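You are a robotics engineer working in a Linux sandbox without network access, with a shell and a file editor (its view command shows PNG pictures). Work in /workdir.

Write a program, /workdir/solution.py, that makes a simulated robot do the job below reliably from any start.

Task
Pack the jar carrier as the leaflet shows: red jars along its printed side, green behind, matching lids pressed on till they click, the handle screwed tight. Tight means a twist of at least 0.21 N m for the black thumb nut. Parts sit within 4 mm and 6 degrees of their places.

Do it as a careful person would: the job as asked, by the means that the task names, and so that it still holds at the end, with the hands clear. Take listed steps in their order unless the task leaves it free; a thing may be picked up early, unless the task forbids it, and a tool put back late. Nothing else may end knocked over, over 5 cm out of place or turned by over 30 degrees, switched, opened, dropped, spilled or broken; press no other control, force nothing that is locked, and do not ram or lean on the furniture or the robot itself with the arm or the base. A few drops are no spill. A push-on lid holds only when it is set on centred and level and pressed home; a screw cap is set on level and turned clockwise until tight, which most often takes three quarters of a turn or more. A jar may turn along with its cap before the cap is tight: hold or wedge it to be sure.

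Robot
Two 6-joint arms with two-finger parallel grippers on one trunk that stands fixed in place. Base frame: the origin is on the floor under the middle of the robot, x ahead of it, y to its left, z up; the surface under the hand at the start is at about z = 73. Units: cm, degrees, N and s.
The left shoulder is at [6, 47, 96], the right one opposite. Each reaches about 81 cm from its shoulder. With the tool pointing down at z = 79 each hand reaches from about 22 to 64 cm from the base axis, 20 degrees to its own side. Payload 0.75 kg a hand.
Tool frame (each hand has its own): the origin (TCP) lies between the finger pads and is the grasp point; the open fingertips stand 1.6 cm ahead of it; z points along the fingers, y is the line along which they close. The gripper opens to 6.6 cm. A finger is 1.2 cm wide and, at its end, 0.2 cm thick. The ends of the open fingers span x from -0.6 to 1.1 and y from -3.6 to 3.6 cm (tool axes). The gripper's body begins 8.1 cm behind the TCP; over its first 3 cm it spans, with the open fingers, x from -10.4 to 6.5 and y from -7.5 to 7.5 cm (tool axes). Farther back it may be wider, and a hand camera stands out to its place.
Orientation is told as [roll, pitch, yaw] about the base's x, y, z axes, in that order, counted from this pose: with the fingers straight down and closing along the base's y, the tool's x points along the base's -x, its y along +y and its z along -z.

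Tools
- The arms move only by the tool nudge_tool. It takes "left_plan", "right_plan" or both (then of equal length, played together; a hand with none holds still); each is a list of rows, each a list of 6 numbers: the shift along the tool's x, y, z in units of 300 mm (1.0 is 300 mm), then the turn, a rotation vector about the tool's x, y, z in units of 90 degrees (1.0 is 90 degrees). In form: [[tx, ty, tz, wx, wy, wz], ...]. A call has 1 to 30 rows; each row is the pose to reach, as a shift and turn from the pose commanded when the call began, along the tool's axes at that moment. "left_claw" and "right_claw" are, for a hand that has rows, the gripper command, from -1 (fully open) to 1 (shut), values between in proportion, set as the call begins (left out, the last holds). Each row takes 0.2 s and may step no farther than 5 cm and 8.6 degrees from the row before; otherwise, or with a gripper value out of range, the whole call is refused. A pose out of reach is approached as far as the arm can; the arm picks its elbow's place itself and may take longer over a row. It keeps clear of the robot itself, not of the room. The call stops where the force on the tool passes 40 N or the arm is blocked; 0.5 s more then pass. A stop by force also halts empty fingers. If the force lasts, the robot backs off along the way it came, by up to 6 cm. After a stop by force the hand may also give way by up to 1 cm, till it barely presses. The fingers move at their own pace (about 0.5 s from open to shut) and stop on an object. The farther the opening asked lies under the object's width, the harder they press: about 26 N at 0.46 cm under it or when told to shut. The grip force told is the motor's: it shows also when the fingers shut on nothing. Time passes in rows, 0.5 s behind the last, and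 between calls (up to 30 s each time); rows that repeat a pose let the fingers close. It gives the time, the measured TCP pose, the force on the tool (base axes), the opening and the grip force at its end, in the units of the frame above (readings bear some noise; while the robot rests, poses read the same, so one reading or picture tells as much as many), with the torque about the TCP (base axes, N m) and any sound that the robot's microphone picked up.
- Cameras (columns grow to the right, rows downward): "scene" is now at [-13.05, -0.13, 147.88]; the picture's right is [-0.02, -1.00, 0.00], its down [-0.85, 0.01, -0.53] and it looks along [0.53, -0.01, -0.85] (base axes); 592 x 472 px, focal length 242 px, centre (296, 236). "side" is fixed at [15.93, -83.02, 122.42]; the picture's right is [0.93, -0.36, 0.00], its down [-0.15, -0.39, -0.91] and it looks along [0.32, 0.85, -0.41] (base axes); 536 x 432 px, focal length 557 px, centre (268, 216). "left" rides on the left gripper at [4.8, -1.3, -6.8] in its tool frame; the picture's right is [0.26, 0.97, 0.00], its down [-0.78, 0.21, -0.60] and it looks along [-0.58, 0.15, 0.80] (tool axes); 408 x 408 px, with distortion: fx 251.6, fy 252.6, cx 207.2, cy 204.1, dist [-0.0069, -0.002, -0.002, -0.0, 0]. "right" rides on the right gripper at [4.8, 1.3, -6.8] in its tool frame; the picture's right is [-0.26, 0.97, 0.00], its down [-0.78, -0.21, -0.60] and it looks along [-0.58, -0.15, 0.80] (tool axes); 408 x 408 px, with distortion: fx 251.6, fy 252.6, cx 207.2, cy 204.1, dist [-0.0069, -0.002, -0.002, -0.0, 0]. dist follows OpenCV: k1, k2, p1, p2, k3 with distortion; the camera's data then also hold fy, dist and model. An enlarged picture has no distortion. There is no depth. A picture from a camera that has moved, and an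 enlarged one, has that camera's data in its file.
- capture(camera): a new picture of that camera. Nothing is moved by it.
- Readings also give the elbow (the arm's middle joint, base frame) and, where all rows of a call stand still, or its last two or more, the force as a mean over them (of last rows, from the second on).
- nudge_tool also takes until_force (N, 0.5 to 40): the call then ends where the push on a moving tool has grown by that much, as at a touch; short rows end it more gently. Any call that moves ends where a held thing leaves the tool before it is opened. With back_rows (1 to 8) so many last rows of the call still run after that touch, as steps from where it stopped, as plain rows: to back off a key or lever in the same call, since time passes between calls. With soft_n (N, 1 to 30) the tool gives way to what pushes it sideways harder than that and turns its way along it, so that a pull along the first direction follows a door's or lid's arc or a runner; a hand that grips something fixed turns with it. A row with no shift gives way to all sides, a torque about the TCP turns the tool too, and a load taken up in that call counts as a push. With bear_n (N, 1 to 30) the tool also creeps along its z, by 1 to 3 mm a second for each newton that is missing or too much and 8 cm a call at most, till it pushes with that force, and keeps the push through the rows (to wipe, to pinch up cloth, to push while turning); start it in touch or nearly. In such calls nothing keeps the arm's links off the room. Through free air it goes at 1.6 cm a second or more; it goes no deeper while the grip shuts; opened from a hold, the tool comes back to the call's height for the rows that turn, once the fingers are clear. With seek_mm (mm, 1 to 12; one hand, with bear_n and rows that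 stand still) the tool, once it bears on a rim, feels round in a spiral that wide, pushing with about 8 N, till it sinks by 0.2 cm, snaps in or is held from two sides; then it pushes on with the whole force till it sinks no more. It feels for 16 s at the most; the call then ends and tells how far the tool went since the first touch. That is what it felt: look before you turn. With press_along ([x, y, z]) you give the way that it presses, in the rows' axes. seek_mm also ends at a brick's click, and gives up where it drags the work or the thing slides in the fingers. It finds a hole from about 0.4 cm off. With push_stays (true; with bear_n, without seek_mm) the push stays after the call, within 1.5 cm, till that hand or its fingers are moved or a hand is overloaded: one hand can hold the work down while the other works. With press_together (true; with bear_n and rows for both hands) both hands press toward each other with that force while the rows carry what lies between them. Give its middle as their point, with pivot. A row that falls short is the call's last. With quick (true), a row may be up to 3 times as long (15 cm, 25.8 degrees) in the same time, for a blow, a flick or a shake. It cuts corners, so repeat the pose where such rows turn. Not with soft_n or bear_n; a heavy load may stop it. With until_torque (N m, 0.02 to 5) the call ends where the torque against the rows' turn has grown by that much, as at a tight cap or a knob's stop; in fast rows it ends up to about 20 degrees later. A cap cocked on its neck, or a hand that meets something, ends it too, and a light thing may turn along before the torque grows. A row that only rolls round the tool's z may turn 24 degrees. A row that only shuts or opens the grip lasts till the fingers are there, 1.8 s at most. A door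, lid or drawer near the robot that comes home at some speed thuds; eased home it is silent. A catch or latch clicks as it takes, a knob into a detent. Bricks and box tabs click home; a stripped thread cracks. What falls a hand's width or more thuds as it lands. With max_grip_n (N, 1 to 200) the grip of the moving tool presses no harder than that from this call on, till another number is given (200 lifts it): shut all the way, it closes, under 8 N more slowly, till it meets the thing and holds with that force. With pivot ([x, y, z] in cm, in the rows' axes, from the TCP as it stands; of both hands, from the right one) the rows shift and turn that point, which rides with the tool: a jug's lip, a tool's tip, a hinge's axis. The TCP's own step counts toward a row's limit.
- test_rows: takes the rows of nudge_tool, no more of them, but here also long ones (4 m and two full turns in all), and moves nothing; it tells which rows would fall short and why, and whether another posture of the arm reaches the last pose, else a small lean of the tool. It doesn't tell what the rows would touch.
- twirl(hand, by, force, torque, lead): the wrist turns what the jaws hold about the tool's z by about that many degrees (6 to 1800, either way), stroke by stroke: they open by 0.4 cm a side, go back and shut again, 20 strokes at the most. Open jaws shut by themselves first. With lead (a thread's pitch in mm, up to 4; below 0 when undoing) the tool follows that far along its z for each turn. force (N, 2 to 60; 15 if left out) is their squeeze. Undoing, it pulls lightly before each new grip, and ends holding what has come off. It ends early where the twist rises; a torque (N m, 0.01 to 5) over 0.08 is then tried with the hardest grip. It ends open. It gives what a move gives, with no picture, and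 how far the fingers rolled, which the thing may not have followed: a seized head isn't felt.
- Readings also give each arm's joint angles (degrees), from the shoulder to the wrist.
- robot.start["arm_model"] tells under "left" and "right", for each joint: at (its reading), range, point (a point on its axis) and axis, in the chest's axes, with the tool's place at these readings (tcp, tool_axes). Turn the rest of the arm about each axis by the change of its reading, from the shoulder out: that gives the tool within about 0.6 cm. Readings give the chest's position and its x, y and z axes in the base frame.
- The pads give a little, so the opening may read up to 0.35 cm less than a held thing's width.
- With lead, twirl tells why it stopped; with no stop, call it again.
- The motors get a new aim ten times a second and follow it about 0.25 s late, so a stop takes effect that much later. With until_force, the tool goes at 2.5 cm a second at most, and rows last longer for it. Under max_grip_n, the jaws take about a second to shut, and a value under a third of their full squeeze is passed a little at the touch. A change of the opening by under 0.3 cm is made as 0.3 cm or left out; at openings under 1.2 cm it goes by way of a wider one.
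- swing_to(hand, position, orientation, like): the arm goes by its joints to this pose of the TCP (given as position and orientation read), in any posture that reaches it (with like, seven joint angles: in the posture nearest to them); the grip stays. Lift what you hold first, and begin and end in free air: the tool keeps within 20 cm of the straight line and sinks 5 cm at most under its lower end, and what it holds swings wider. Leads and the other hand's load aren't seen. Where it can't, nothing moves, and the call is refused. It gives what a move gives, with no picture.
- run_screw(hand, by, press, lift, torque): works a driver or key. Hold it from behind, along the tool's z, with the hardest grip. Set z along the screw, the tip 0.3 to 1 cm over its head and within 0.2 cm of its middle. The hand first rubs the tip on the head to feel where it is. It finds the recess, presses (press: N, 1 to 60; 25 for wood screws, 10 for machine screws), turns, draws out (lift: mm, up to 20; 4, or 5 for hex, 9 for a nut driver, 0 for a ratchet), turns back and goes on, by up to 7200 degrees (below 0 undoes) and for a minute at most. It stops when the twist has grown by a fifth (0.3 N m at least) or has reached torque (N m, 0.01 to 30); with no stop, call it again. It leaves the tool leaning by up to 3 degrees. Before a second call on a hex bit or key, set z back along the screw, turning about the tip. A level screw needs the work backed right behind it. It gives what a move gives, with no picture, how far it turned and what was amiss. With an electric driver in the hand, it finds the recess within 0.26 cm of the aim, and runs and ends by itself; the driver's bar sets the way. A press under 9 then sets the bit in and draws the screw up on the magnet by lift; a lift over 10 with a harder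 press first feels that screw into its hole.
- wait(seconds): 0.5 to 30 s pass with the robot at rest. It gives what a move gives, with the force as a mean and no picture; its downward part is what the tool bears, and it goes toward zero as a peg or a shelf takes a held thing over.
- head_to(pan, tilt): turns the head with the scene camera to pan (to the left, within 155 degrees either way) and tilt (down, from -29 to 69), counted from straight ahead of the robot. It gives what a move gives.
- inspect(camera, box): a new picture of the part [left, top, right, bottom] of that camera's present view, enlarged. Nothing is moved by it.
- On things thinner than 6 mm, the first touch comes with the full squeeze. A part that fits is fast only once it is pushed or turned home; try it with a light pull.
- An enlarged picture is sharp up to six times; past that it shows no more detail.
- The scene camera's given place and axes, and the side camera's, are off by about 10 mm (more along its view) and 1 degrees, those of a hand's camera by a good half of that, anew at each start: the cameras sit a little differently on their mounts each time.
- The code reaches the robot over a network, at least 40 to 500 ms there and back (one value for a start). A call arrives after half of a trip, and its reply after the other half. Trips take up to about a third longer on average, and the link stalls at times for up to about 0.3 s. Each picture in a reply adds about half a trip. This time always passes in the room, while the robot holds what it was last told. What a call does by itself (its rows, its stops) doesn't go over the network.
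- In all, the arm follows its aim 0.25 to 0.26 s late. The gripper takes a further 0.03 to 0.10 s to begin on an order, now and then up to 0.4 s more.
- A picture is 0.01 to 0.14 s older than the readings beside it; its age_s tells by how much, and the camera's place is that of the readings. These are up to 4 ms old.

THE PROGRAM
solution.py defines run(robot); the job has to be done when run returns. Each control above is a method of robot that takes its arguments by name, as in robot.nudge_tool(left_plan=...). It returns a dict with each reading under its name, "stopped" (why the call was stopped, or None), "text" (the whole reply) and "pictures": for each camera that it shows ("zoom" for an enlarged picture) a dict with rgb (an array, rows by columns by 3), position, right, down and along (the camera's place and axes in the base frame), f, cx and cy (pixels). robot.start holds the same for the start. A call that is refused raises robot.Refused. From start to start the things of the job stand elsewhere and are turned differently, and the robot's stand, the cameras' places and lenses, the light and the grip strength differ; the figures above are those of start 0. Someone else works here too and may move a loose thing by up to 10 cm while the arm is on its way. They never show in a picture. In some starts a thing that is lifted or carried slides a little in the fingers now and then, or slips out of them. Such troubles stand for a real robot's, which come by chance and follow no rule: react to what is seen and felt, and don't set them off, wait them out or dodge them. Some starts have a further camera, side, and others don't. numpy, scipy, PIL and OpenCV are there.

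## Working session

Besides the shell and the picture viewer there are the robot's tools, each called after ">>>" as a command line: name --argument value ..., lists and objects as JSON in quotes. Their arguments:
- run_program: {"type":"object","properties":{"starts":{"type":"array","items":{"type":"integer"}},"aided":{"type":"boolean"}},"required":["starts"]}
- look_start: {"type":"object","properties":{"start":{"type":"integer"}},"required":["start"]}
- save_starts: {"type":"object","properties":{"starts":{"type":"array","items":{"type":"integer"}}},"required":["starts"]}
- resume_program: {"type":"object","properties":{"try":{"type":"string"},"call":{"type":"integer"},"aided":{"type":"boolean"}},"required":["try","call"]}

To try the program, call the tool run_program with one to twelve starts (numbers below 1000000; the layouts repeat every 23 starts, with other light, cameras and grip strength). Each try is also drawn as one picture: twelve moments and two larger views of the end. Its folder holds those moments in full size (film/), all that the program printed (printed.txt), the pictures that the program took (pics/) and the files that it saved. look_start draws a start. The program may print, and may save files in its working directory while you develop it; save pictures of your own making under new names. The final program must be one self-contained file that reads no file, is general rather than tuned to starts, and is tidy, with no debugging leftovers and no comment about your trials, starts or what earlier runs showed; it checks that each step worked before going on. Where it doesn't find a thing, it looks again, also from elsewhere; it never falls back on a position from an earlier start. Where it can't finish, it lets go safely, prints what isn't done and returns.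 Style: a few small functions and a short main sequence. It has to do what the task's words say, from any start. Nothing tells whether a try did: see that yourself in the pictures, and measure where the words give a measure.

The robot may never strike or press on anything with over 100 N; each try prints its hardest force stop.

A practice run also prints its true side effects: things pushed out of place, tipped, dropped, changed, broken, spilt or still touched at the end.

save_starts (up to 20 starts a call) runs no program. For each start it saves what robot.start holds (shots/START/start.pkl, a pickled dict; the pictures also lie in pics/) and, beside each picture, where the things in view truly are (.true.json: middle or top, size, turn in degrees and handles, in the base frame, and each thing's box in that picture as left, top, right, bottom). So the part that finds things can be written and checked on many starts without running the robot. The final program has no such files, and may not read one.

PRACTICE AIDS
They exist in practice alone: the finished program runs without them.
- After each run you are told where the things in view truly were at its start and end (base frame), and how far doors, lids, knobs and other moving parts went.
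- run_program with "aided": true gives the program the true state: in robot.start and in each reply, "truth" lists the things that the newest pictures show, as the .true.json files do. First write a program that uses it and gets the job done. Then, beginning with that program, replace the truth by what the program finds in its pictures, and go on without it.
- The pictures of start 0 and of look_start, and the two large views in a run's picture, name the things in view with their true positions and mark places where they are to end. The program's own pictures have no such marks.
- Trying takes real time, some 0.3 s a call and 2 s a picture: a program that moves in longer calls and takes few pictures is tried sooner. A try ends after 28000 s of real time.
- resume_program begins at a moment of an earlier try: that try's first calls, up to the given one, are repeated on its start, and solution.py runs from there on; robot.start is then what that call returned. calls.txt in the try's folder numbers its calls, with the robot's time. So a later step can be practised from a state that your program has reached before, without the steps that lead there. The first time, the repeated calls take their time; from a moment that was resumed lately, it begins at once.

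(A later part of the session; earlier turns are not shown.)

```bash
cd /workdir && cat src/g_job.py
```

```text
# ---------------------------------------------------------------- the job

HALVES, WHOLE = ((30, 76, -4, 44), (30, 76, -44, 4)), (30, 76, -44, 44)
LOOKOUTS = [(hand, pinch(x, y * side, TABLE + 22, -30 * side, 25)) for x, y in ((56, 22), (50, 6)) for hand, side in SIDE.items()]
ENTRIES = {"long divider": POST_TOP - FLOOR, "short divider": WALL_TOP - FLOOR, "jar": WALL_TOP - FLOOR,
           "lid": 1.2, "handle": STUD_TOP - POST_TOP, "nut": STUD_TOP - HANDLE_TOP}
THREAD, PITCH, NUT_GRASP = 0.8, 0.125, 2.2
TIGHT, WRIST_FRICTION = 0.21, 0.09


class Packer:
    def __init__(self, robot):
        self.robot, self.world = robot, World(robot.start)
        self.planner = Planner(self.world)
        self.arms = {name: Arm(robot, hand) for name, hand in self.world.hands.items()}
        self.homes, self.dropped = {}, []

    # ---- looking

    def scene_view(self, area):
        corners = box_corners(area[:2], area[2:], (TABLE, TABLE + 9))
        pixels = self.overview.project(corners).clip(0, self.overview.free.shape[::-1])
        box = [int(value) for value in (*pixels.min(0), *pixels.max(0))]
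        view = View(self.robot.inspect(camera="scene", box=box)["pictures"]["zoom"], self.world.scene)
        self.world.mask_robot(view)
        return view

    def hand_view(self, arm):
        view = arm.hand.view(self.robot.capture(camera=arm.name)["pictures"][arm.name])
        self.world.mask_robot(view)
        return view

    def table_views(self):
        return [self.scene_view(area) for area in HALVES], self.scene_view(WHOLE)

    def first_look(self):
        self.robot.head_to(pan=0, tilt=48)
        for arm in self.arms.values():
            arm.swing_to_park()
        picture = self.robot.capture(camera="scene")["pictures"]["scene"]
        self.world.scene.put(camera_pose(picture), SCENE_DOUBT)
        self.overview = View(picture, self.world.scene)
        halves, whole = self.table_views()
        self.world.level_camera(halves)
        self.world.survey(halves, whole)
        for arm in self.arms.values():
            view = arm.hand.view(self.robot.capture(camera=arm.name)["pictures"][arm.name])
            arm.hand.calibrate_mount([view, View(self.robot.start["pictures"][arm.name], arm.hand.camera)])
            self.world.mask_robot(view)
            self.world.track([view], [])
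        self.world.map_ground(whole)
        self.world.find_front(whole)

    def look(self, arm, things, scene=False):
        """Fits the belief to the hand's picture, and to one from the head if asked. Gives the supports."""
        for thing in things:
            thing.loosen()
        support = {}
        if scene:
            x, y = arm.pose[:2, 3]
            support = self.world.track([self.scene_view((x - 14, x + 14, y - 17, y + 17))], things)
        doubtful = [thing for thing in things if support.get(thing, 0) < 0.8 and (thing.shape.round or not thing.holder)]
        for thing, value in self.world.track([self.hand_view(arm)], doubtful).items():
            support[thing] = max(value, support.get(thing, 0))
        return support

    def find_things(self, step):
        """Checks where everything is, and searches for what is gone, from the head and then from the hands."""
        world = self.world
        halves, whole = self.table_views()
        world.review(halves)
        world.survey(halves, whole)
        for thing in (thing for thing in self.dropped if thing.lost):
            world.retrieve(halves, thing, [self.homes[thing], self.seat_of(step)])
        self.dropped = [thing for thing in self.dropped if thing.lost]
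        world.map_ground(whole)
        for hand, pose in LOOKOUTS:
            if world.lacking():
                self.travel(self.arms[hand], pose)
                view = self.hand_view(self.arms[hand])
                world.track([view], [])
                world.survey([view], view)

    # ---- moving an arm about

    def travel(self, arm, pose, opening=None):
        self.park(self.arms[OTHER[arm.name]])
        self.go(arm, pose, opening)

    def go(self, arm, pose, opening=None):
        width = max(arm.hand.width, opening or 0)
        arm.move(*self.planner.route(arm.name, arm.pose, pose, width, arm.load, 2.5 if arm.load else 4.0), opening=opening)

    def park(self, arm):
        if not arm.parked:
            self.go(arm, tool_at(*PARKS[arm.name]))
            arm.parked = True
        if arm.adrift:
            arm.swing_to_park()

    def hover(self, arm, target, things, tolerance, lever=3.0, scene=False):
        """Brings the tool onto the pose that `target` gives, as exactly as the pictures tell."""
        for _ in range(4):
            arm.lower(target())
            self.look(arm, things, scene)
            if arm.miss(target(), lever) < tolerance:
                break
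            if arm.miss(target(), lever) > 1.6:
                raise Trouble(f"the {things[0]} has shifted")

    # ---- taking and letting go

    def approach(self, arm, thing, plan):
        """Brings the open fingers round a thing."""
        grasp = inv(thing.pose) @ plan.source @ plan.grasp.tool
        clear = (WALL_TOP if thing.kind == "carrier" else thing.shape.height) - grasp[2, 3] + TIP
        before = thing.pose

        def target(height):
            return within_reach(arm.name, shift(0, 0, height) @ thing.pose @ grasp)

        self.travel(arm, target(clear + 2.0), min(6.6, plan.grasp.width + 1.4))
        if self.look(arm, [thing], scene=True).get(thing, 0) < 0.55 or norm((thing.pose - before)[:3, 3]) > 1.2:
            raise Trouble(f"the {thing} is not where it was")
        self.hover(arm, lambda: target(clear + 0.4), [thing], 0.18)
        arm.lower(target(0), free=False)
        return grasp

    def pick(self, arm, thing, plan):
        grasp = self.approach(arm, thing, plan)
        x, _, z, _, pitch, _ = untwist(inv(arm.pose) @ thing.pose @ grasp)
        arm.grip(0)
        if not arm.holds(thing.kind):
            raise Trouble(f"the fingers did not close on the {thing}")
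        self.homes[thing] = thing.parent, thing.pose
        thing.hold(arm.hand, twist((x, 0, z, 0, pitch, 0)) @ inv(plan.grasp.tool))
        arm.load = thing

    def withdraw(self, arm, top):
        """Opens the fingers a little and draws them up, to above that height."""
        arm.load = None
        arm.grip(min(6.6, arm.hand.width + 1.0))
        arm.through(shift(0, 0, np.clip(top + TIP + 1.5 - arm.pose[2, 3], 1, 5.5)) @ arm.pose, step=0.8)

    def release(self, arm, parent):
        thing = arm.load
        thing.set_down(parent)
        self.withdraw(arm, thing.pose[2, 3] + thing.shape.height)
        if self.look(arm, [thing], scene=True).get(thing, 1) < 0.5:
            raise Trouble(f"the {thing} did not stay where it was put")

    # ---- putting things down

    def tool_for(self, arm, goal, height=0.0):
        """The tool's pose that puts the load so high over the goal."""
        return within_reach(arm.name, shift(0, 0, height) @ goal @ inv(arm.load.local))

    def stance(self, arm, goal):
        """The goal, turned the way round in which the load is best put there as it is held now."""
        grasp = Grasp(inv(arm.load.local), arm.hand.width + 0.15, 0)
        (cost,), (pose,) = self.planner.stance_costs(arm.name, arm.load, goal, [grasp], 0.8, slack=0.3)
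        if cost >= NEVER:
            raise Trouble(f"the {arm.load} can't be put down as it is held")
        return pose

    def sink(self, arm, pose, tolerance, forces=(4, 8)):
        """Pushes harder and harder till the tool is about down at the pose. Tells how far above it stays."""
        last = 0
        for force in forces:
            if arm.pose[2, 3] - pose[2, 3] < tolerance:
                break
            arm.press(pose, force, last)
            last = force
        return arm.pose[2, 3] - pose[2, 3]

    def put_on_table(self, arm, goal):
        self.travel(arm, self.tool_for(arm, self.stance(arm, goal), 2.0))
        self.look(arm, [arm.load], scene=True)
        pose = self.tool_for(arm, self.stance(arm, goal))
        arm.lower(pose, free=False)
        self.sink(arm, pose, 0.05, (3,))
        self.release(arm, None)

    def bring(self, arm, base, place):
        """Holds the load over its place on the base. Gives that place, turned as the load is to go in."""
        thing = arm.load
        for _ in range(3):
            held, goal = thing.local, self.stance(arm, base.pose @ place)
            turned = inv(base.pose) @ goal
            self.travel(arm, self.tool_for(arm, goal, ENTRIES[thing.kind] + 2.5))
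            if self.look(arm, [thing, base], scene=True).get(base, 1) < 0.5:
                raise Trouble(f"the {base} is not where it was")
            if norm(untwist(inv(held) @ thing.local) * (1, 1, 1, 8, 8, 0)) < 0.5:
                break
        return turned

    def tip_in(self, arm, place, rim):
        """Brings a divider past a rim one end after the other, each held off from its side."""
        thing, carrier = arm.load, self.world.carrier
        slant = np.degrees(0.62 / thing.shape.radius)

        def target(along, height, angle):
            return self.tool_for(arm, carrier.pose @ place @ shift(0, along, rim + height) @ turn("x", angle))

        self.hover(arm, lambda: target(0.15, 1.15, slant), [thing, carrier], 0.18, 6.0, scene=True)
        arm.through(target(0.2, 0, slant), target(-0.2, -0.1, slant), target(-0.2, -0.8, 0), step=0.3, free=False)
        self.sink(arm, target(-0.2, -0.8, 0), 0.4)
        self.look(arm, [thing], scene=True)
        if apply(inv(carrier.pose @ place) @ thing.pose, thing.shape.corners[::2])[:, 2].max() > rim - 0.15:
            raise Trouble(f"the {thing} caught on a rim")

    def seat(self, arm, base, place):
        pose = self.tool_for(arm, base.pose @ place)
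        arm.through(pose, step=0.4, free=False)
        if self.sink(arm, pose, 0.05, (3, 6, 10)) > 0.4:
            raise Trouble(f"the {arm.load} did not go home")
        arm.press(arm.pose, 1.5, 1.5)

    def centre(self, arm, place, jar=None):
        """Shifts the load where it stands till it is at its place. A lid takes its jar along."""
        thing, carrier = arm.load, self.world.carrier
        for _ in range(3):
            if jar:
                jar.put(standing(*thing.pose[:2, 3], 0, jar.pose[2, 3]), jar.play(), carrier)
            self.look(arm, [thing])
            goal = min(stances(thing.kind, carrier.pose @ place), key=lambda pose: norm(pose - thing.pose))
            if arm.miss(self.tool_for(arm, goal), 0 if thing.shape.round else 5) < 0.18:
                break
            arm.through(self.tool_for(arm, goal, 0.3), self.tool_for(arm, goal), step=0.2, free=False)

    def fit_divider(self, arm, base, place):
        for rim in (POST_TOP, WALL_TOP) if arm.load.kind == "long divider" else (WALL_TOP,):
            self.tip_in(arm, place, rim - FLOOR)
        self.seat(arm, base, place)

    def fit_jar(self, arm, base, place):
        self.hover(arm, lambda: self.tool_for(arm, base.pose @ place, ENTRIES["jar"] + 0.5), [arm.load, base], 0.2)
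        self.seat(arm, base, place)

    def fit_lid(self, arm, jar, place):
        self.hover(arm, lambda: self.tool_for(arm, jar.pose @ place, ENTRIES["lid"] + 0.5), [arm.load, jar], 0.15)
        pose, last, arm.heard = self.tool_for(arm, jar.pose @ place), 0, ""
        arm.through(shift(0, 0, 0.6) @ pose, step=0.3, free=False)
        for force in (5, 16, 21, 26, 32):
            arm.press(pose, force, last)
            last = force
            if arm.heard:
                break
        arm.press(arm.pose, 1.0, last)
        if not arm.heard:
            raise Trouble(f"the {arm.load} did not click")

    def threaded(self, arm, place):
        """How far the studs stand in the held handle's holes, by what the pictures show."""
        self.look(arm, [arm.load, self.world.carrier], scene=True)
        holes = apply(inv(self.world.carrier.pose) @ arm.load.pose, [(0, y, 0) for y in (-STUD_Y, STUD_Y)])
        return STUD_TOP - holes[:, 2]

    def fit_handle(self, arm, base, place):
        def target(height):
            return self.tool_for(arm, base.pose @ place, ENTRIES["handle"] + height)

        self.hover(arm, lambda: target(0.6), [arm.load, base], 0.12, STUD_Y, scene=True)
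        arm.lower(target(0), free=False)
        for radius in (0, 0.3, 0.55):
            if radius:
                arm.rub(target(0), 5, radius)
            arm.press(target(0), 6, 5 if radius else 0)
            if self.threaded(arm, place).min() > 0.25:
                return self.seat(arm, base, place)
        raise Trouble("the handle did not find the studs")

    def fit_nut(self, arm, base, place):
        """Slides a nut down its stud to where the thread begins."""
        def target(height):
            return self.tool_for(arm, base.pose @ place, height)

        self.hover(arm, lambda: target(ENTRIES["nut"] + 0.6), [arm.load, base], 0.12, scene=True)
        arm.lower(target(ENTRIES["nut"] - 0.3), free=False)
        for radius in (0, 0.35):
            if radius:
                arm.rub(target(ENTRIES["nut"]), 4, radius)
            arm.through(target(THREAD - 0.1), step=0.25, free=False)
            if self.sink(arm, target(THREAD), 0.15, (4,)) < 0.35:
                return arm.press(arm.pose, 1.5, 1.5)
        raise Trouble("the nut did not find its stud")

    def over_nut(self, arm, nut, step, twisted, height=0.0):
        """The upright tool on the stud's axis, so high over its grip on the nut and so far turned from the arm."""
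        tool = standing(*(self.world.carrier.pose @ step.place)[:2, 3], 0, nut.pose[2, 3] + NUT_GRASP + height)
        return tool @ turn("z", heading_of(arm.name, tool @ DOWN)[0] + twisted) @ DOWN

    def tighten(self, nut, step):
        """Turns a nut that sits on its stud, stroke by stroke, till it is tight."""
        arm, carrier = self.arms[step.hand], self.world.carrier
        self.travel(arm, self.over_nut(arm, nut, step, 0, 2.5), WIDTHS["nut"] + 1.0)
        for _ in range(12):
            arm.roll(-WRIST_TURN - arm.hand.angles[5])
            twisted = heading_of(arm.name, arm.pose)[1]
            nut.fade(1.0, spread((0, 0, 0.08), 0))
            self.hover(arm, lambda: self.over_nut(arm, nut, step, twisted), [nut, carrier], 0.22)
            arm.grip(0)
            if not arm.holds("nut"):
                raise Trouble("the fingers did not close on the nut")
            height, start = (nut.pose - carrier.pose @ step.place)[2, 3], arm.hand.angles[5]
            if height > THREAD - 0.2:
                arm.press(arm.pose, 3)
            nut.twist = arm.screw(23 if height > 0.24 else 7) - WRIST_FRICTION
            nut.base = shift(0, 0, -min(height, PITCH * (arm.hand.angles[5] - start) / 360)) @ nut.base
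            if nut.twist > TIGHT:
                break
            arm.grip(WIDTHS["nut"] + 1.0)
        self.withdraw(arm, nut.pose[2, 3] + nut.shape.height)
        arm.roll(-arm.hand.angles[5])
        self.look(arm, [nut, carrier], scene=True)

    def insert(self, arm, step):
        """Fits the load at the step's place, with a fresh start if it catches."""
        thing, base = arm.load, self.seat_of(step)[0]
        fit = getattr(self, "fit_" + thing.kind.split()[-1])
        for attempts_left in (2, 1, 0):
            place = self.bring(arm, base, shift(0, 0, LID_SEAT) if thing.kind == "lid" else step.place)
            try:
                return fit(arm, base, place)
            except Trouble as trouble:
                if not attempts_left or not arm.holds(thing.kind):
                    raise
                print(f"Trying again: {trouble}")

    # ---- making room and reach

    def set_aside(self, thing, plan):
        if plan.cost >= NEVER:
            raise Trouble(f"there is no room for the {thing}")
        self.pick(self.arms[plan.hand], thing, plan)
        self.put_on_table(self.arms[plan.hand], plan.goal)

    def own_hand(self, thing):
        """The hand that will pack a loose thing."""
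        if thing.kind != "nut":
            return next(step.hand for step in STEPS if step.kind == thing.kind)
        others = [nut.pose[1, 3] for nut in self.world.known("nut") if nut is not thing]
        return "left" if thing.pose[1, 3] > max(others, default=0) else "right"

    def reaches(self, thing, hand):
        return self.planner.ends(thing, thing.pose, 1.4)[hand][0].min() < 6

    def stray_nuts(self):
        """The nuts that the other hand has to pass on to their own, and can while there is room."""
        return [nut for nut in self.world.known("nut") if not nut.packed and not self.reaches(nut, self.own_hand(nut))
                and self.planner.via_table(nut, None, self.own_hand(nut)).cost < 16]

    def clear_away(self, thing, reserved):
        """Sets a thing down outside the reserved room and near its own hand, helped by the other one if need be."""
        hand = self.own_hand(thing)
        if not self.reaches(thing, hand):
            self.set_aside(thing, self.planner.via_table(thing, None, hand))
        self.set_aside(thing, self.planner.via_table(thing, None, hand, reserved))

    def draw_carrier(self, steps, insist=False):
        """Slides the carrier to where these steps are better reached, after clearing its way."""
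        carrier, planner = self.world.carrier, self.planner
        now = NEVER if insist else planner.strain(carrier.pose[None], steps)[0]
        for cost, pose, blockers in itertools.islice(planner.work_poses(steps), 40):
            if cost > now - 2:
                break
            with supposing(carrier, carrier.pose, blockers):
                movable = planner.direct(carrier, pose).cost < NEVER
            with supposing(carrier, pose, blockers):
                ready = movable and self.next_move(steps[0])[0].cost < 16
            if ready:
                reserved = [(carrier.shape, way) for way in planner.slide([pose])[0]]
                for thing in blockers + [nut for nut in self.stray_nuts() if nut not in blockers]:
                    self.clear_away(thing, reserved)
                return self.pull(pose)

    def pull(self, pose):
        carrier = self.world.carrier
        plan = self.planner.direct(carrier, pose)
        arm = self.arms[plan.hand]
        self.approach(arm, carrier, plan)
        arm.grip(0)
        grasp = inv(carrier.pose) @ arm.pose
        arm.move(sweep(arm.name, arm.pose, pose @ grasp, 0.5), free=False)
        moved = arm.pose @ inv(grasp)
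        carrier.put(standing(*moved[:2, 3], yaw_of(moved)), on_table(0.5, 2))
        self.withdraw(arm, arm.pose[2, 3] + 1)
        if self.look(arm, [carrier], scene=True).get(carrier, 0) < 0.5:
            raise Trouble("the carrier did not follow")

    # ---- the steps

    def occupant(self, kind, place):
        """The thing of a kind that is at a place in the carrier, if one is."""
        goal = self.world.carrier.pose @ place
        return next((thing for thing in self.world.known(kind) if norm((thing.pose - goal)[:3, 3]) < 2.2), None)

    def seat_of(self, step):
        """What a step's thing rests on, and its pose there."""
        jar = step.kind == "lid" and self.occupant("jar", shift(0, 0, -LID_SEAT) @ step.place)
        return (jar, jar.pose @ shift(0, 0, LID_SEAT)) if jar else (self.world.carrier, self.world.carrier.pose @ step.place)

    def loose(self, step):
        things = [t for t in self.world.known(step.kind) if t.colour == step.colour and not t.packed]
        return [thing for thing in things if self.planner.in_carrier(thing.pose)] or things

    def fault(self, step):
        """How far the step's thing is from its place, as a share of what is allowed."""
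        thing = self.occupant(step.kind, step.place)
        if thing is None or not thing.packed or step.kind == "nut" and thing.twist < TIGHT:
            return np.inf
        offset = inv(self.world.carrier.pose @ step.place) @ thing.pose
        yaw = 0 if thing.shape.round else (yaw_of(offset) + 90) % 180 - 90
        return max(norm(offset[:3, 3]) / 0.4, np.hypot(tilt_of(offset), yaw) / 6)

    def next_move(self, step):
        return self.planner.onward(self.loose(step), self.world.carrier.pose @ step.place, step.hand)

    def fetch(self, steps):
        """Picks up a thing for the first step, by way of the table if no one grasp serves both ends."""
        for _ in range(4):
            plan, thing, via_table = self.next_move(steps[0])
            if thing is None:
                raise Trouble(f"no loose {steps[0]} is to be seen")
            if plan.cost > 30:
                self.draw_carrier(steps, insist=True)
            elif via_table:
                self.set_aside(thing, plan)
            else:
                self.pick(self.arms[plan.hand], thing, plan)
                return self.arms[plan.hand]
        raise Trouble(f"the {thing} can't be brought to its place")

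    def place(self, steps):
        """Brings a thing to the first step's place."""
        step = steps[0]
        arm = self.fetch(steps)
        self.insert(arm, step)
        arm.load.packed = True
        self.settle(arm, step)

    def adjust(self, thing, step):
        """Shifts a thing that sits badly at its place."""
        plan = self.planner.direct(thing, thing.pose)
        if plan.cost >= NEVER:
            raise Trouble(f"the {thing} sits badly and is out of reach")
        self.pick(self.arms[plan.hand], thing, plan)
        self.settle(self.arms[plan.hand], step)

    def settle(self, arm, step):
        base = self.seat_of(step)[0]
        if step.kind in ("short divider", "jar", "lid"):
            self.centre(arm, step.place, base if step.kind == "lid" else None)
        self.release(arm, base)

    def pack(self, steps):
        """Does what the first step still needs."""
        step = steps[0]
        thing = self.occupant(step.kind, step.place)
        if not thing or not thing.packed:
            self.place(steps)
        elif step.kind != "nut":
            self.adjust(thing, step)
        if step.kind == "nut" and self.occupant("nut", step.place):
            self.tighten(self.occupant("nut", step.place), step)

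    def put_back(self, arm):
        """Puts a thing that could not be packed back where it was taken."""
        parent, pose = self.homes[arm.load]
        if parent is None:
            return self.put_on_table(arm, pose)
        place = self.bring(arm, parent, inv(parent.pose) @ pose)
        self.hover(arm, lambda: self.tool_for(arm, parent.pose @ place, 1.5), [arm.load, parent], 0.15, 6.0, scene=True)
        self.seat(arm, parent, place)
        self.release(arm, parent)

    def clear_hands(self):
        """Empties both hands and parks them."""
        for arm in self.arms.values():
            if arm.load and arm.holds(arm.load.kind) and not arm.load.packed:
                with contextlib.suppress(Trouble):
                    self.put_back(arm)
            if arm.load:
                self.dropped.append(arm.load)
                arm.load.lost, arm.load.holder = True, None
            if arm.load or arm.reading("grasp_force") > 3:
                self.withdraw(arm, arm.pose[2, 3])
            self.park(arm)

    def achieve(self, number):
        """Works at a step till the pictures show it done."""
        step = STEPS[number]
        for attempt in range(6):
            try:
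                if attempt:
                    self.clear_hands()
                    self.find_things(step)
                    if self.fault(step) < 0.85:
                        return
                if number in (0, 1, 3) or attempt:
                    self.draw_carrier(STEPS[number:])
                self.pack(STEPS[number:])
                if self.fault(step) < 0.75:
                    return
                raise Trouble(f"the {step} is off its place")
            except Trouble as trouble:
                print(f"Looking again: {trouble}")
        raise Trouble(f"the {step} could not be packed")

    def inspect(self, numbers):
        """Looks at the carrier with the hands out of the way. Gives those of the steps that are not done."""
        self.clear_hands()
        x, y = self.world.carrier.pose[:2, 3]
        packed = [thing for thing in self.world.known() if thing.packed]
        for thing in packed:
            thing.loosen()
        self.world.track([self.scene_view((x - 10, x + 16, y - 16, y + 16))], packed)
        return [number for number in numbers if self.fault(STEPS[number]) > 0.9]


def run(robot):
    packer = Packer(robot)
    try:
        packer.first_look()
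        for stage in STAGES:
            for number in stage:
                packer.achieve(number)
            for number in packer.inspect(stage):
                packer.achieve(number)
        undone = packer.inspect(range(len(STEPS)))
    except Trouble as trouble:
        print(f"Giving up: {trouble}")
        with contextlib.suppress(Trouble):
            packer.clear_hands()
        undone = [number for number, step in enumerate(STEPS) if packer.fault(step) > 0.9]
    print("Not done: " + ", ".join(str(STEPS[number]) for number in undone) if undone else "The carrier is packed.")
```

```bash
cd /workdir && cat src/f_arm.py
```

```text
# ---------------------------------------------------------------- moving an arm

STIFFNESS = np.array([130, 245, 245, 50, 50, 12])
FRICTION = np.array([0.22, 0.72, 0.35, 0.1, 0.05, 0.25])
LEARNING = np.array([0.6, 0.6, 0.6, 0.3, 0.3, 0.3])
MOST_BIAS = np.array([0.8, 1.2, 2.5, 0.5, 1.0, 0.6])
WRIST_TURN = 158.0
WEIGHTS = {"jar": 1.8, "handle": 0.5}
PARKS = {hand: ([30, 38 * side, 100], [0, -40, -62 * side]) for hand, side in SIDE.items()}


def giving(hand, angles, weight, point):
    """How far each joint gives under a weight at a point, which is told from the joints' frames."""
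    frames = np.array(joint_frames(hand, angles))
    axes = frames[np.arange(6), :3, ["xyz".index(axis) for axis in JOINT_AXES]]
    torques = (axes * np.cross(point - frames[:6, :3, 3], (0, 0, -weight))).sum(1) / 100
    return np.degrees(torques / STIFFNESS)


def sagging(angles):
    """How far the joints give under the arm's own weight."""
    upper, fore, tool = np.cos(np.radians(np.cumsum(angles[[1, 2, 4]])))
    return np.array([0, 0.42 * upper + 0.94 * fore + 0.2 * tool, 0.58 * fore + 0.2 * tool, 0, 0, 0])


class Trouble(Exception):
    """Something did not go as planned."""


class Arm:
    """Brings the tool to true poses, leading each joint's command by its sag and friction."""

    def __init__(self, robot, hand):
        self.robot, self.hand, self.name = robot, hand, hand.name
        self.bias, self.drag, self.command = np.zeros(6), np.zeros(6), hand.read
        self.parked, self.adrift, self.load, self.reply, self.heard = False, True, None, robot.start, ""

    @property
    def pose(self):
        return self.hand.tool.pose

    def reading(self, name):
        return self.reply[f"{self.name}_{name}"]

    def call(self, tool, **arguments):
        try:
            self.reply = getattr(self.robot, tool)(**arguments)
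        except self.robot.Refused as refusal:
            raise Trouble(f"a move was refused: {refusal}") from refusal
        self.hand.take(self.reply)
        self.heard += "".join(line for line in self.reply["text"].splitlines() if line.startswith("heard"))
        return self.reply

    def holds(self, kind):
        """Whether the fingers are as far apart as they are on such a thing."""
        return 0.8 * WIDTHS[kind] < self.hand.width + 0.15 < WIDTHS[kind] + 0.5

    def swing_to_park(self):
        position, orientation = PARKS[self.name]
        self.call("swing_to", hand=self.name, position=position, orientation=orientation)
        self.command, self.drag, self.parked, self.adrift = tool_at(position, orientation), np.zeros(6), True, False

    def lead(self, angles, push=0.0):
        """How far the commands have to lead the joints for the tool to push down with that force."""
        weight = WEIGHTS.get(self.load.kind, 0) if self.load else 0
        return (self.bias + FRICTION * self.drag - sagging(angles)
                + giving(self.name, angles, push - weight, joint_frames(self.name, angles)[-1][:3, 3]))

    def commands_for(self, poses, pushes=0.0):
        commands, turned = [], self.hand.angles
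        for angles, push in zip(map(self.hand.angles_for, poses), np.broadcast_to(pushes, len(poses))):
            moving = np.abs(angles - turned) > 0.08
            self.drag, turned = np.where(moving, np.sign(angles - turned), self.drag), np.where(moving, angles, turned)
            command = joint_frames(self.name, angles + self.lead(angles, push))[-1]
            last = commands[-1] if commands else self.command
            change = untwist(inv(last) @ command)
            count = int(max(norm(change[:3]) / 4.8, np.degrees(norm(change[3:])) / 8.2)) + 1
            commands += [last @ twist(change * (k + 1) / count) for k in range(count)]
        return commands

    def send(self, commands, opening=None, **options):
        """Plays the commands, in as many calls as it takes. Tells whether they ended on a torque that was asked."""
        if opening is not None:
            options[self.name + "_claw"] = float(np.clip(1 - opening / 3.3, -1, 1))
        for first in range(0, len(commands), 30):
            chunk = commands[first:first + 30]
            rows = [(untwist(inv(self.command) @ command) / np.repeat((30, np.pi / 2), 3)).tolist() for command in chunk]
            self.call("nudge_tool", **{self.name + "_plan": rows}, **options)
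            self.command, self.parked = chunk[-1], False
            if self.reply["stopped"]:
                self.lose_command()
                if "until_torque" in options and "torque" in self.reply["stopped"]:
                    return True
                raise Trouble(self.reply["stopped"])
            if self.load and not self.holds(self.load.kind):
                raise Trouble(f"the {self.load} slipped out")
        return False

    def lose_command(self):
        """After a call that moved the command by itself, it is taken to be where the joints would rest."""
        self.drag, self.adrift = np.zeros(6), True
        self.command = joint_frames(self.name, self.hand.angles + self.lead(self.hand.angles))[-1]

    def move(self, *legs, opening=None, free=True):
        """Goes along legs of poses, with a short halt after each. In free air it learns how the joints sag."""
        self.send(self.commands_for([pose for leg in legs for pose in leg + leg[-1:]]), opening)
        if free:
            angles = self.hand.angles
            error = joints_for(self.name, self.command) - angles - self.lead(angles)
            self.bias = np.clip(self.bias + LEARNING * error.clip(-1, 1), -MOST_BIAS, MOST_BIAS)

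    def press(self, pose, force, start=0.0):
        """Pushes straight down with a force that grows to so many N, if the tool is held at this pose."""
        pushes = np.r_[np.linspace(start, force, int(abs(force - start) / 2.5) + 2)[1:], force]
        self.send(self.commands_for([within_reach(self.name, pose)] * len(pushes), pushes))

    def rub(self, pose, force, radius):
        """Feels round a pose in a spiral that wide, pushing down with that force."""
        shares = np.linspace(0, 1, 30)
        spiral = [shift(*(radius * share * turn("z", 1080 * share)[:2, 0])) @ pose for share in shares]
        self.send(self.commands_for([within_reach(self.name, pose) for pose in spiral], force))

    def through(self, *poses, step=0.5, **options):
        """Goes slowly from pose to pose."""
        poses = [within_reach(self.name, pose) for pose in poses]
        self.move(*(sweep(self.name, a, b, step) for a, b in zip([self.pose] + poses, poses)), **options)

    def lower(self, pose, **options):
        """Comes onto a pose from straight above, so that friction always acts on the joints alike."""
        self.through(raised(pose, max(self.pose[2, 3] - 0.3, pose[2, 3] + 0.5)), pose, **options)

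    def miss(self, pose, lever=3.0):
        """How far sideways the tool is from a pose, with its turn counted at so many cm."""
        return np.hypot(norm(pose[:2, 3] - self.pose[:2, 3]), lever * norm(untwist(inv(pose) @ self.pose)[3:]))

    def roll(self, angle, step=23.0, **options):
        """Turns the last joint alone, clockwise for a tool that points down."""
        angles = np.linspace(0, angle, int(abs(angle) / step) + 2)
        return self.send([self.command @ turn("z", value) for value in np.r_[angles[1:], angle, angle]], **options)

    def screw(self, step):
        """Turns what is gripped as far as the wrist goes or till it binds. Tells the greatest twist that was read."""
        twists = [0.0]
        if self.roll(WRIST_TURN - self.hand.angles[5], step, until_torque=0.15):
            while len(twists) < 6 and max(twists) < 0.37:
                self.roll(2.0)
                twists.append(self.reading("wrist_torque")[2])
        return max(twists)

    def grip(self, opening):
        self.send([self.command] * 3, opening)
```

```bash
cd /workdir && cat src/d_world.py
```

```text
# ---------------------------------------------------------------- the things on the table

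COUNTS = {"carrier": 1, "jar": 6, "lid": 6, "rack": 1, "long divider": 1, "short divider": 2, "handle": 1, "nut": 2}
LEAST_MERIT = {"carrier": 0.45, "jar": 0.45, "lid": 0.75, "handle": 0.7, "rack": 0.45, "nut": 0.72}
SLACK = spread(0.08, 0.18)
SCENE_DOUBT = spread((1.2, 1.2, 1.8), 1.0)
GROUND = np.array([[(x, y, TABLE) for y in range(-56, 57)] for x in range(24, 86)], float)
BARE_GUESS = np.array([(x, y, TABLE) for x in range(36, 68) for y in range(-34, 35)], float)


def lasting(before, after):
    """The share of an arm's slack that stays as it is when the tool goes from one pose to another."""
    moved = untwist(inv(before) @ after)
    return np.exp(-norm(moved[:3]) / 25 - norm(moved[3:]) / 1.5)


class Hand:
    """What is believed about one arm: its joints, its tool and its camera."""

    def __init__(self, belief, name, start):
        self.name, self.joints, parent = name, [], None
        for degrees in (1.0, 0.6, 0.6, 2.3, 1.6, 2.8):
            parent = Node(belief, parent, np.eye(4), np.zeros((6, 6)))
            about = [degrees if axis == JOINT_AXES[len(self.joints)] else 0.05 for axis in "xyz"]
            parent.fade(0.0, spread(0.04, about))
            self.joints.append(parent)
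        self.tool = Node(belief, parent, shift(WRIST) @ turn("y", 90), SLACK)
        self.read = tool_at(start[name + "_position"], start[name + "_orientation"])
        mount = inv(self.read) @ camera_pose(start["pictures"][name])
        self.camera = Node(belief, self.tool, mount, spread((0.45, 0.45, 0.7), 0.5))
        self.take(start)

    def take(self, reply):
        self.width = reply[self.name + "_gripper_width"]
        self.follow(tool_at(reply[self.name + "_position"], reply[self.name + "_orientation"]))

    def follow(self, read):
        """Moves the believed arm to where the motors read the tool."""
        keep = lasting(self.read, read)
        self.tool.fade(keep, (1 - keep ** 2) * SLACK)
        self.read, self.angles = read, joints_for(self.name, read)
        for node, axis, angle, link in zip(self.joints, JOINT_AXES, self.angles, (0,) + LINKS):
            node.base = (frame(shoulder(self.name)) if node.parent is None else shift(link)) @ turn(axis, angle)

    def view(self, picture):
        self.follow(camera_pose(picture) @ inv(self.camera.base))
        return View(picture, self.camera)

    def angles_for(self, pose):
        """What the joints will read when the tool truly has this pose."""
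        mean, angles = self.tool.belief.mean, joints_for(self.name, pose)
        errors = [twist(mean[node.slot]) for node in self.joints]
        tool = self.tool.base @ twist(lasting(self.tool.pose, pose) * mean[self.tool.slot])
        for _ in range(3):
            true = frame(shoulder(self.name))
            for error, axis, angle, link in zip(errors, JOINT_AXES, angles, (0,) + LINKS):
                true = true @ shift(link) @ turn(axis, angle) @ error
            angles = joints_for(self.name, pose @ inv(true @ tool) @ joint_frames(self.name, angles)[-1])
        return angles

    def hulls(self, camera):
        """The parts of this arm that may stand in a camera's way."""
        hulls = [apply(self.tool.pose, corners) for corners in gripper_hulls(self.name, self.width)]
        return hulls[:4] if camera is self.camera else hulls + [apply(j.pose, LINK_HULL) for j in self.joints[1:3]]

    def calibrate_mount(self, views):
        """Finds where the camera sits on the gripper from the outline of the open fingers. Tells how well that fits."""
        edges = []
        for corners in (finger_corners(self.width, side) for side in (-1, 1)):
            edges += [line(corners[i], corners[i] + 0.7 * (corners[i + 4] - corners[i]), 0.15) for i in (1, 3)]
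            edges.append(line(corners[0], corners[3], 0.06)[2:-2])
        edges, belief, fits = np.vstack(edges), self.camera.belief, []
        prior, shifts = belief.mean.copy(), twists(steps(1.6, 0.08), steps(1.6, 0.08), steps(2.4, 0.24), 0, 0, 0)
        shifts = shifts[np.argsort(-sum(view.edge_scores(inv(self.camera.local @ shifts), edges, 70) for view in views))]
        for _ in range(20):
            belief.mean = prior.copy()
            belief.mean[self.camera.slot] += untwist(shifts[0])
            shown = views[0].at(views[0].free, views[0].project(apply(self.tool.pose, edges[:, :3])))
            sights = [Sight(view, self.tool, edges[shown]) for view in views]
            cov = fit_sights(belief, sights, prior, (6, 4, 3, 2, 2, 1.5))
            fits.append((np.mean([sight.support for sight in sights]), belief.mean, cov))
            shifts = shifts[norm((shifts - shifts[0])[:, :3, 3] * (1, 1, 0.6), axis=1) > 0.25]
        support, belief.mean, belief.cov = max(fits, key=lambda fit: fit[0])
        return support


class World:
    """Finds the things in pictures and keeps track of them."""

    def __init__(self, start):
        self.belief, self.things = Belief(), []
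        self.scene = Node(self.belief, None, camera_pose(start["pictures"]["scene"]), SCENE_DOUBT)
        self.hands = {name: Hand(self.belief, name, start) for name in SIDE}

    def known(self, kind=None):
        return [thing for thing in self.things if not thing.missing and kind in (None, thing.kind)]

    @property
    def carrier(self):
        return next(thing for thing in self.things if thing.kind == "carrier")

    def mask_robot(self, view):
        for hand in self.hands.values():
            view.free &= ~view.cover(hand.hulls(view.camera), 0.15 if view.camera is hand.camera else 0.5)

    def explained(self, view, but=None, margin=0.2):
        """A mask of the pixels that known things account for."""
        return view.cover([apply(pose, solid.corners) for shape, pose in self.bodies(but) for solid in shape.solids],
                          margin)

    def paints(self, view):
        if view.paints is None:
            bare = view.project(BARE_GUESS)
            clear = view.at(view.free & ~self.explained(view), bare)
            view.learn_paints(bare[clear] if clear.sum() > 10 else np.argwhere(view.free)[::50, ::-1])
        return view.paints

    def paint(self, view, name, points):
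        return view.at(self.paints(view)[name], view.project(points))

    def visible(self, view, points, others):
        """Which of these points the camera sees past the (shape, pose) pairs."""
        camera = view.camera.pose
        seen = apply(inv(camera), points)
        shown = view.at(view.free, view.pixels(seen)) & (seen[:, 2] > 2) & (points[:, 2] > TABLE - 0.1)
        for shape, pose in others:
            local, eye = apply(inv(pose), points[shown]), apply(inv(pose), camera[:3, 3])
            rays = (local - eye) / norm(local - eye, axis=1, keepdims=True)
            if shown.any() and norm(np.cross(rays, eye), axis=1).min() < norm(shape.corners, axis=1).max():
                shown[shown] = ~np.any([solid.hides(eye, local) for solid in shape.solids], 0)
        return shown

    def bodies(self, but=None):
        return [(thing.shape, thing.pose) for thing in self.known() if thing is not but]

    def sight(self, view, node, shape, pose, others):
        """The edges that the view should show of a shape at this pose, or None if they are too few."""
        edges = shape.outline(apply(inv(pose), view.camera.pose[:3, 3]))
        shown = self.visible(view, apply(pose, edges[:, :3]), others + [(shape, pose)])
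        return Sight(view, node, edges[shown], shown.mean()) if shown.sum() >= 14 else None

    def sights(self, view):
        bodies = dict(zip(self.known(), self.bodies()))
        sights = (self.sight(view, thing, *body, [b for t, b in bodies.items() if t is not thing])
                  for thing, body in bodies.items())
        return [sight for sight in sights if sight]

    def aim(self, view):
        """Searches a hand camera's pose, where that is too uncertain for edges to be matched at once."""
        sights = [s for s in self.sights(view) if not s.node.holder] if view.camera is not self.scene else []
        if not sights:
            return False
        camera, moves = view.camera.pose, view.camera.relative_jacobian(self.carrier)
        edges = np.vstack([np.c_[apply(s.node.pose, s.edges[:, :3]), s.edges[:, 3:] @ s.node.pose[:3, :3].T]
                           for s in sights])
        points, doubt = thinned(edges[:, :3], 50), moves @ self.belief.cov @ moves.T + spread(0.01, 0.01)
        flow = [view.pixels(apply(inv(camera @ twist(1e-4 * axis)), points)) - view.project(points) for axis in np.eye(6)]
        flow = np.reshape(flow, (6, -1)) / 1e-4
        stiffness = flow @ flow.T / len(points)
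        blur = np.sqrt(np.trace(stiffness @ doubt))
        if blur < 1.5:
            return False
        random, best = np.random.default_rng(0), np.zeros((1, 6))
        for pixels, count in ((np.inf, int(min(12000, 500 * blur))), (5, 3000), (3, 2000), (2, 1500), (1, 1000)):
            scatter = 1.5 * inv(inv(doubt) + 6 * stiffness / pixels ** 2)
            tries = np.resize(best, (count, 6)) + random.multivariate_normal(np.zeros(6), scatter, count)
            tries = np.vstack([best, tries])
            best = tries[np.argsort(-view.edge_scores(inv(camera @ twists_from(tries)), edges, 300))[:int(count / 60)]]
        steer(view.camera, self.carrier, best[0])
        return True

    def fit(self, views):
        """Fits the belief's mean to these views. Gives the sights, and the share of their edges that are met."""
        prior = self.belief.mean.copy()
        if any([self.aim(view) for view in views]):
            fit_sights(self.belief, [s for view in views for s in self.sights(view)], prior, (5, 4))
        sights = [s for view in views for s in self.sights(view)]
        fit_sights(self.belief, sights, prior, (5, 4, 3, 2))
        return sights, sum(s.support * len(s.edges) for s in sights) / max(1, sum(len(s.edges) for s in sights))

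    def update(self, views):
        """Takes in what these views show. Gives the support for each thing that they should show well."""
        belief, tries, tool = self.belief, [], views[0].camera.parent
        prior, cov = belief.mean.copy(), belief.cov.copy()
        for extra in (0, 1, 9) if tool else (0,):
            belief.mean, belief.cov = prior.copy(), cov.copy()
            if extra:
                tool.fade(1.0, extra * spread(0.3, 0.7))
            sights, met = self.fit(views)
            tries.append((met - 0.03 * extra ** 0.5, sights, belief.mean, belief.cov))
            if met > 0.72:
                break
        met, sights, belief.mean, belief.cov = max(tries, key=lambda attempt: attempt[0])
        good = [s for s in sights if s.support > 0.5 and met > 0.45]
        belief.cov = fit_sights(belief, good, prior, (2, 2))
        support = {}
        for sight in sights:
            if sight in good:
                self.note_colour(sight.view, sight.node)
            if sight.share > 0.2:
                support[sight.node] = max(support.get(sight.node, 0), sight.support)
        return support

    def note_colour(self, view, thing):
        if thing.kind in ("jar", "lid"):
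            points = apply(thing.pose, LABEL if thing.kind == "jar" else thing.shape.spots)
            points = points[self.visible(view, points, self.bodies())]
            thing.redness += np.sum(self.paint(view, "red", points) - self.paint(view, "green", points))

    def overlaps(self, shape, poses, but):
        """Which of these poses put the shape where a known thing is."""
        spots = apply(poses, shape.spots)[..., :2]
        taken = np.zeros(len(poses), bool)
        for other, pose in self.bodies(but):
            if other is not SHAPES["rack"] or shape.round:
                planes = ConvexHull(apply(pose, other.corners)[:, :2]).equations
                taken |= ((spots @ planes[:, :2].T + planes[:, 2]).max(-1) < 0.1).any(1)
        return taken

    def best_fits(self, view, shape, poses, edges, doubt, apart, tries, thing=None):
        """The best fits, as (support, pose), of a shape among these poses, tried so many cm apart."""
        poses = poses[np.argsort(-view.edge_scores(inv(view.camera.pose) @ poses, edges))[:3000]]
        fits, others = [], self.bodies(thing)
        while len(poses) and tries:
            sight = self.sight(view, None, shape, poses[0], others)
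            if sight and sight.share > 0.12:
                pose = sight.refine(poses[0], doubt)
                fits.append((sight.support, pose))
            ends = apply(poses, shape.corners[[0, -1]])
            poses, tries = poses[norm(ends - ends[0], axis=2).max(1) > apart], tries - 1
        return sorted(fits, key=lambda fit: -fit[0])

    def refind(self, views, thing):
        """Searches near the believed pose of a thing that fits poorly. Tells whether it found a better one."""
        sights = [self.sight(view, thing, thing.shape, thing.pose, self.bodies(thing)) for view in views]
        sight = max(filter(None, sights), key=lambda s: len(s.edges) * s.view.f ** 0.5, default=None)
        if sight is None:
            return False
        sight.measure(thing.pose, 2)
        if thing.holder:
            tool = thing.holder.tool.pose
            poses = tool @ twists(steps(1.5, 0.15), 0, steps(2.0, 0.15), 0, steps(36, 2), 0) @ thing.local
        else:
            yaws = 0 if thing.shape.round else steps(6, 1)
            poses = thing.pose @ twists(steps(1.8, 0.15), steps(1.8, 0.15), 0, 0, 0, yaws)
        fits = self.best_fits(sight.view, thing.shape, poses, sight.edges, thing.play(), 0.45, 6, thing)
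        if not fits or fits[0][0] < max(sight.support + 0.08, 0.7 if thing.holder else 0.6):
            return False
        thing.put(fits[0][1], thing.play() * (1 if thing.parent else 25), thing.parent)
        return True

    def track(self, views, things):
        """Updates the belief, and searches again for those of the things that fit poorly."""
        support = self.update(views)
        moved = [thing for thing in things if support.get(thing, 1) < 0.75 and self.refind(views, thing)]
        return self.update(views) if moved else support

    def likely_poses(self, view, shape):
        """Poses all over the table where the shape's paint shows and no known thing stands."""
        step, paints = 0.35 if shape.round else 0.9, self.paints(view)
        scale = view.f / norm(view.camera.pose[:3, 3] - (50, 0, TABLE))
        grid = twists(np.arange(28, 80, step), np.arange(-48, 48, step), TABLE, 0, 0, 0)
        pixels = view.project(grid[:, :3, 3])
        grid = grid[view.at(view.free, pixels) & (view.at(cv2.blur(paints["table"], (int(9 * scale),) * 2), pixels) > 0.1)]
        if shape.round:
            poses = grid[self.paint(view, shape.paint, apply(grid, shape.spots)).mean(1) > 0.6]
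            if shape is SHAPES["jar"]:
                label = view.project(apply(poses, LABEL[LABEL[:, 0] < -1]))
                poses = poses[view.at(np.maximum(paints["bright"], self.explained(view)), label).mean(1) > 0.15]
            return poses[~self.overlaps(shape, poses, None)]
        rims, to_camera = shape.rims(), inv(view.camera.pose)
        grid = grid[~self.overlaps(SHAPES["nut"], grid, None)]
        poses = np.vstack([grid @ turn("z", yaw) for yaw in np.arange(-90, 90, 5)])
        poses = poses[np.argsort(-view.warm_rims(to_camera @ poses, thinned(rims, 40), 0.7 * scale))[:2000]]
        poses = poses[~self.overlaps(shape, poses, None)][:300]
        poses = (poses[:, None] @ twists((-0.3, 0, 0.3), (-0.3, 0, 0.3), 0, 0, 0, (-1.7, 0, 1.7))).reshape(-1, 4, 4)
        return poses[np.argsort(-view.warm_rims(to_camera @ poses, thinned(rims, 100), 0.3 * scale))[:1500]]

    def stands_out(self, view, shape, pose):
        """From 0 to 1: whether the shape there covers pixels of its own and has bare table around it."""
        hulls, unexplained = [apply(pose, solid.corners) for solid in shape.solids], ~self.explained(view)
        body = view.cover(hulls, 0) & view.free
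        halo = view.cover(hulls, 1.0) & ~view.cover(hulls, 0.3) & view.free & unexplained
        if not body.any() or not halo.any():
            return 0.0
        merit = ramp(unexplained[body].mean(), 0.15, 0.4) * ramp(self.paints(view)["table"][halo].mean(), 0, 0.4)
        if shape.round:
            return merit
        return merit * ramp(view.warm_rims(inv(view.camera.pose) @ pose[None], shape.rims(), 2.5)[0], 0.2, 0.7)

    def labelled(self, view, pose):
        """From 0 to 1: whether a jar at this pose would show a label's colours."""
        points = apply(pose, LABEL)
        points = points[self.visible(view, points, self.bodies() + [(SHAPES["jar"], pose)])]
        return ramp(self.paint(view, "bright", points).mean(), 0, 0.4) if len(points) > 2 else 0.7

    def merit(self, view, shape, support, pose):
        merit = support * self.stands_out(view, shape, pose)
        return merit * (0.5 + 0.5 * self.labelled(view, pose)) if shape is SHAPES["jar"] else merit

    def discover(self, views, kind, count, least):
        """Looks all over the table for things of a kind, and admits the likeliest till there are `count`."""
        first = not any(thing.kind == kind for thing in self.things)
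        racked = [(t.kind, t.local) for t in self.things if getattr(t.parent, "kind", "") == "rack" and not t.lost]
        shape, found = filled_rack(RACKED if first else racked) if kind == "rack" else SHAPES[kind], []
        doubt, apart = (on_table(0.5, 0), 2) if shape.round else (on_table(0.5, 3), 1)
        while len(self.known(kind)) < count:
            found = [fit for fit in found if not self.overlaps(shape, fit[-1][None], None)[0]]
            if max((self.merit(*fit) for fit in found), default=0) < min(least + 0.2, 0.9):
                found = [(view, shape, *fit) for view in views for fit in self.best_fits(
                    view, shape, self.likely_poses(view, shape), shape.edges, doubt, apart, 2 * count + 8)]
            merit, pose = max(((self.merit(*fit), fit[-1]) for fit in found), key=lambda m: m[0], default=(0, None))
            if merit < least:
                break
            thing = self.admit(kind, pose, on_table(20, 0 if shape.round else 30))
            for divider, place in RACKED if kind == "rack" and first else ():
                self.admit(divider, pose @ place, spread((0.05, 0.3, 0.01), (1, 0.05, 0.5)), thing)

    def level_camera(self, halves):
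        """Fits the scene camera's height and slant to the clearest round things."""
        for kind in ("jar", "lid"):
            self.discover(halves, kind, 4, 0.3)
        for _ in range(2):
            self.update(halves)
            self.scene.put(self.scene.pose, SCENE_DOUBT)
            for thing in self.known():
                thing.put(thing.pose, on_table(20, 0))
        for thing in self.known():
            thing.lost = True
        for view in halves:
            view.paints = None

    def survey(self, halves, whole, strict=1.0):
        """Finds whatever is missing in enlarged pictures of the table."""
        for kind, least in LEAST_MERIT.items():
            self.discover(halves if SHAPES[kind].round else [whole], kind, COUNTS[kind], least * strict)
        self.track(halves, self.known())

    def review(self, views):
        """Gives up the loose things that these views no longer show where they were."""
        for thing in self.known():
            thing.loosen()
        for thing, support in self.track(views, self.known()).items():
            if support < 0.6 and not thing.packed and thing.parent is None:
                thing.lost = True

    def retrieve(self, views, thing, places):
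        """Looks for a lost thing about each (parent, pose), and takes the first where it shows."""
        for parent, pose in places:
            thing.lost, thing.holder = False, None
            thing.put(pose, thing.play(), parent)
            if self.track(views, [thing]).get(thing, 0) > 0.7:
                return
        thing.lost = True

    def lacking(self):
        return [kind for kind, count in COUNTS.items() if len(self.known(kind)) < count]

    def map_ground(self, view):
        """Notes how deep each cm of the table's plane lies in bare table (above 0) or in something foreign."""
        bare = np.maximum(self.paints(view)["table"], self.explained(view, margin=0.5))
        bare = view.at(np.where(view.free, bare, 0.5).astype(np.float32), view.project(GROUND))
        inside = (cv2.blur(bare, (2, 2)) > 0.7).astype(np.uint8)
        self.ground = cv2.distanceTransform(inside, cv2.DIST_L2, 5) - cv2.distanceTransform(1 - inside, cv2.DIST_L2, 5)

    def find_front(self, view):
        """Finds the table's front edge, as the clearest line across the picture in front of all things."""
        nearest = min(apply(pose, shape.corners)[:, 0].min() for shape, pose in self.bodies())
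        xs, ys, lines = np.arange(25, max(nearest, 28), 0.25), np.arange(-30, 25, 0.5), []
        for slope in steps(0.12, 0.01):
            points = np.stack(np.broadcast_arrays(xs[:, None] + slope * ys, ys, TABLE), -1)
            shades = np.median(view.at(view.image, view.project(points)), 1)
            lines += [(norm(change), x, slope) for change, x in zip(shades[3:] - shades[:-3], xs)]
        _, x, slope = max(lines)
        self.front = min(x + 1.8, nearest), slope

    def inboard(self, points):
        """How far the points lie behind the table's front edge."""
        return points[..., 0] - self.front[0] - self.front[1] * points[..., 1]

    def ground_at(self, points):
        index = np.rint(points[..., :2] - GROUND[0, 0, :2]).astype(int).clip(0, np.subtract(GROUND.shape[:2], 1))
        return self.ground[index[..., 0], index[..., 1]]

    def admit(self, kind, pose, doubt, parent=None):
        lost = [thing for thing in self.things if thing.lost and thing.kind == kind]
        thing = lost[0] if lost else Thing(self.belief, kind)
        self.things += [] if lost else [thing]
        thing.put(pose, doubt, parent)
        thing.lost, thing.packed, thing.holder, thing.redness = False, False, None, 0.0
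        return thing
```

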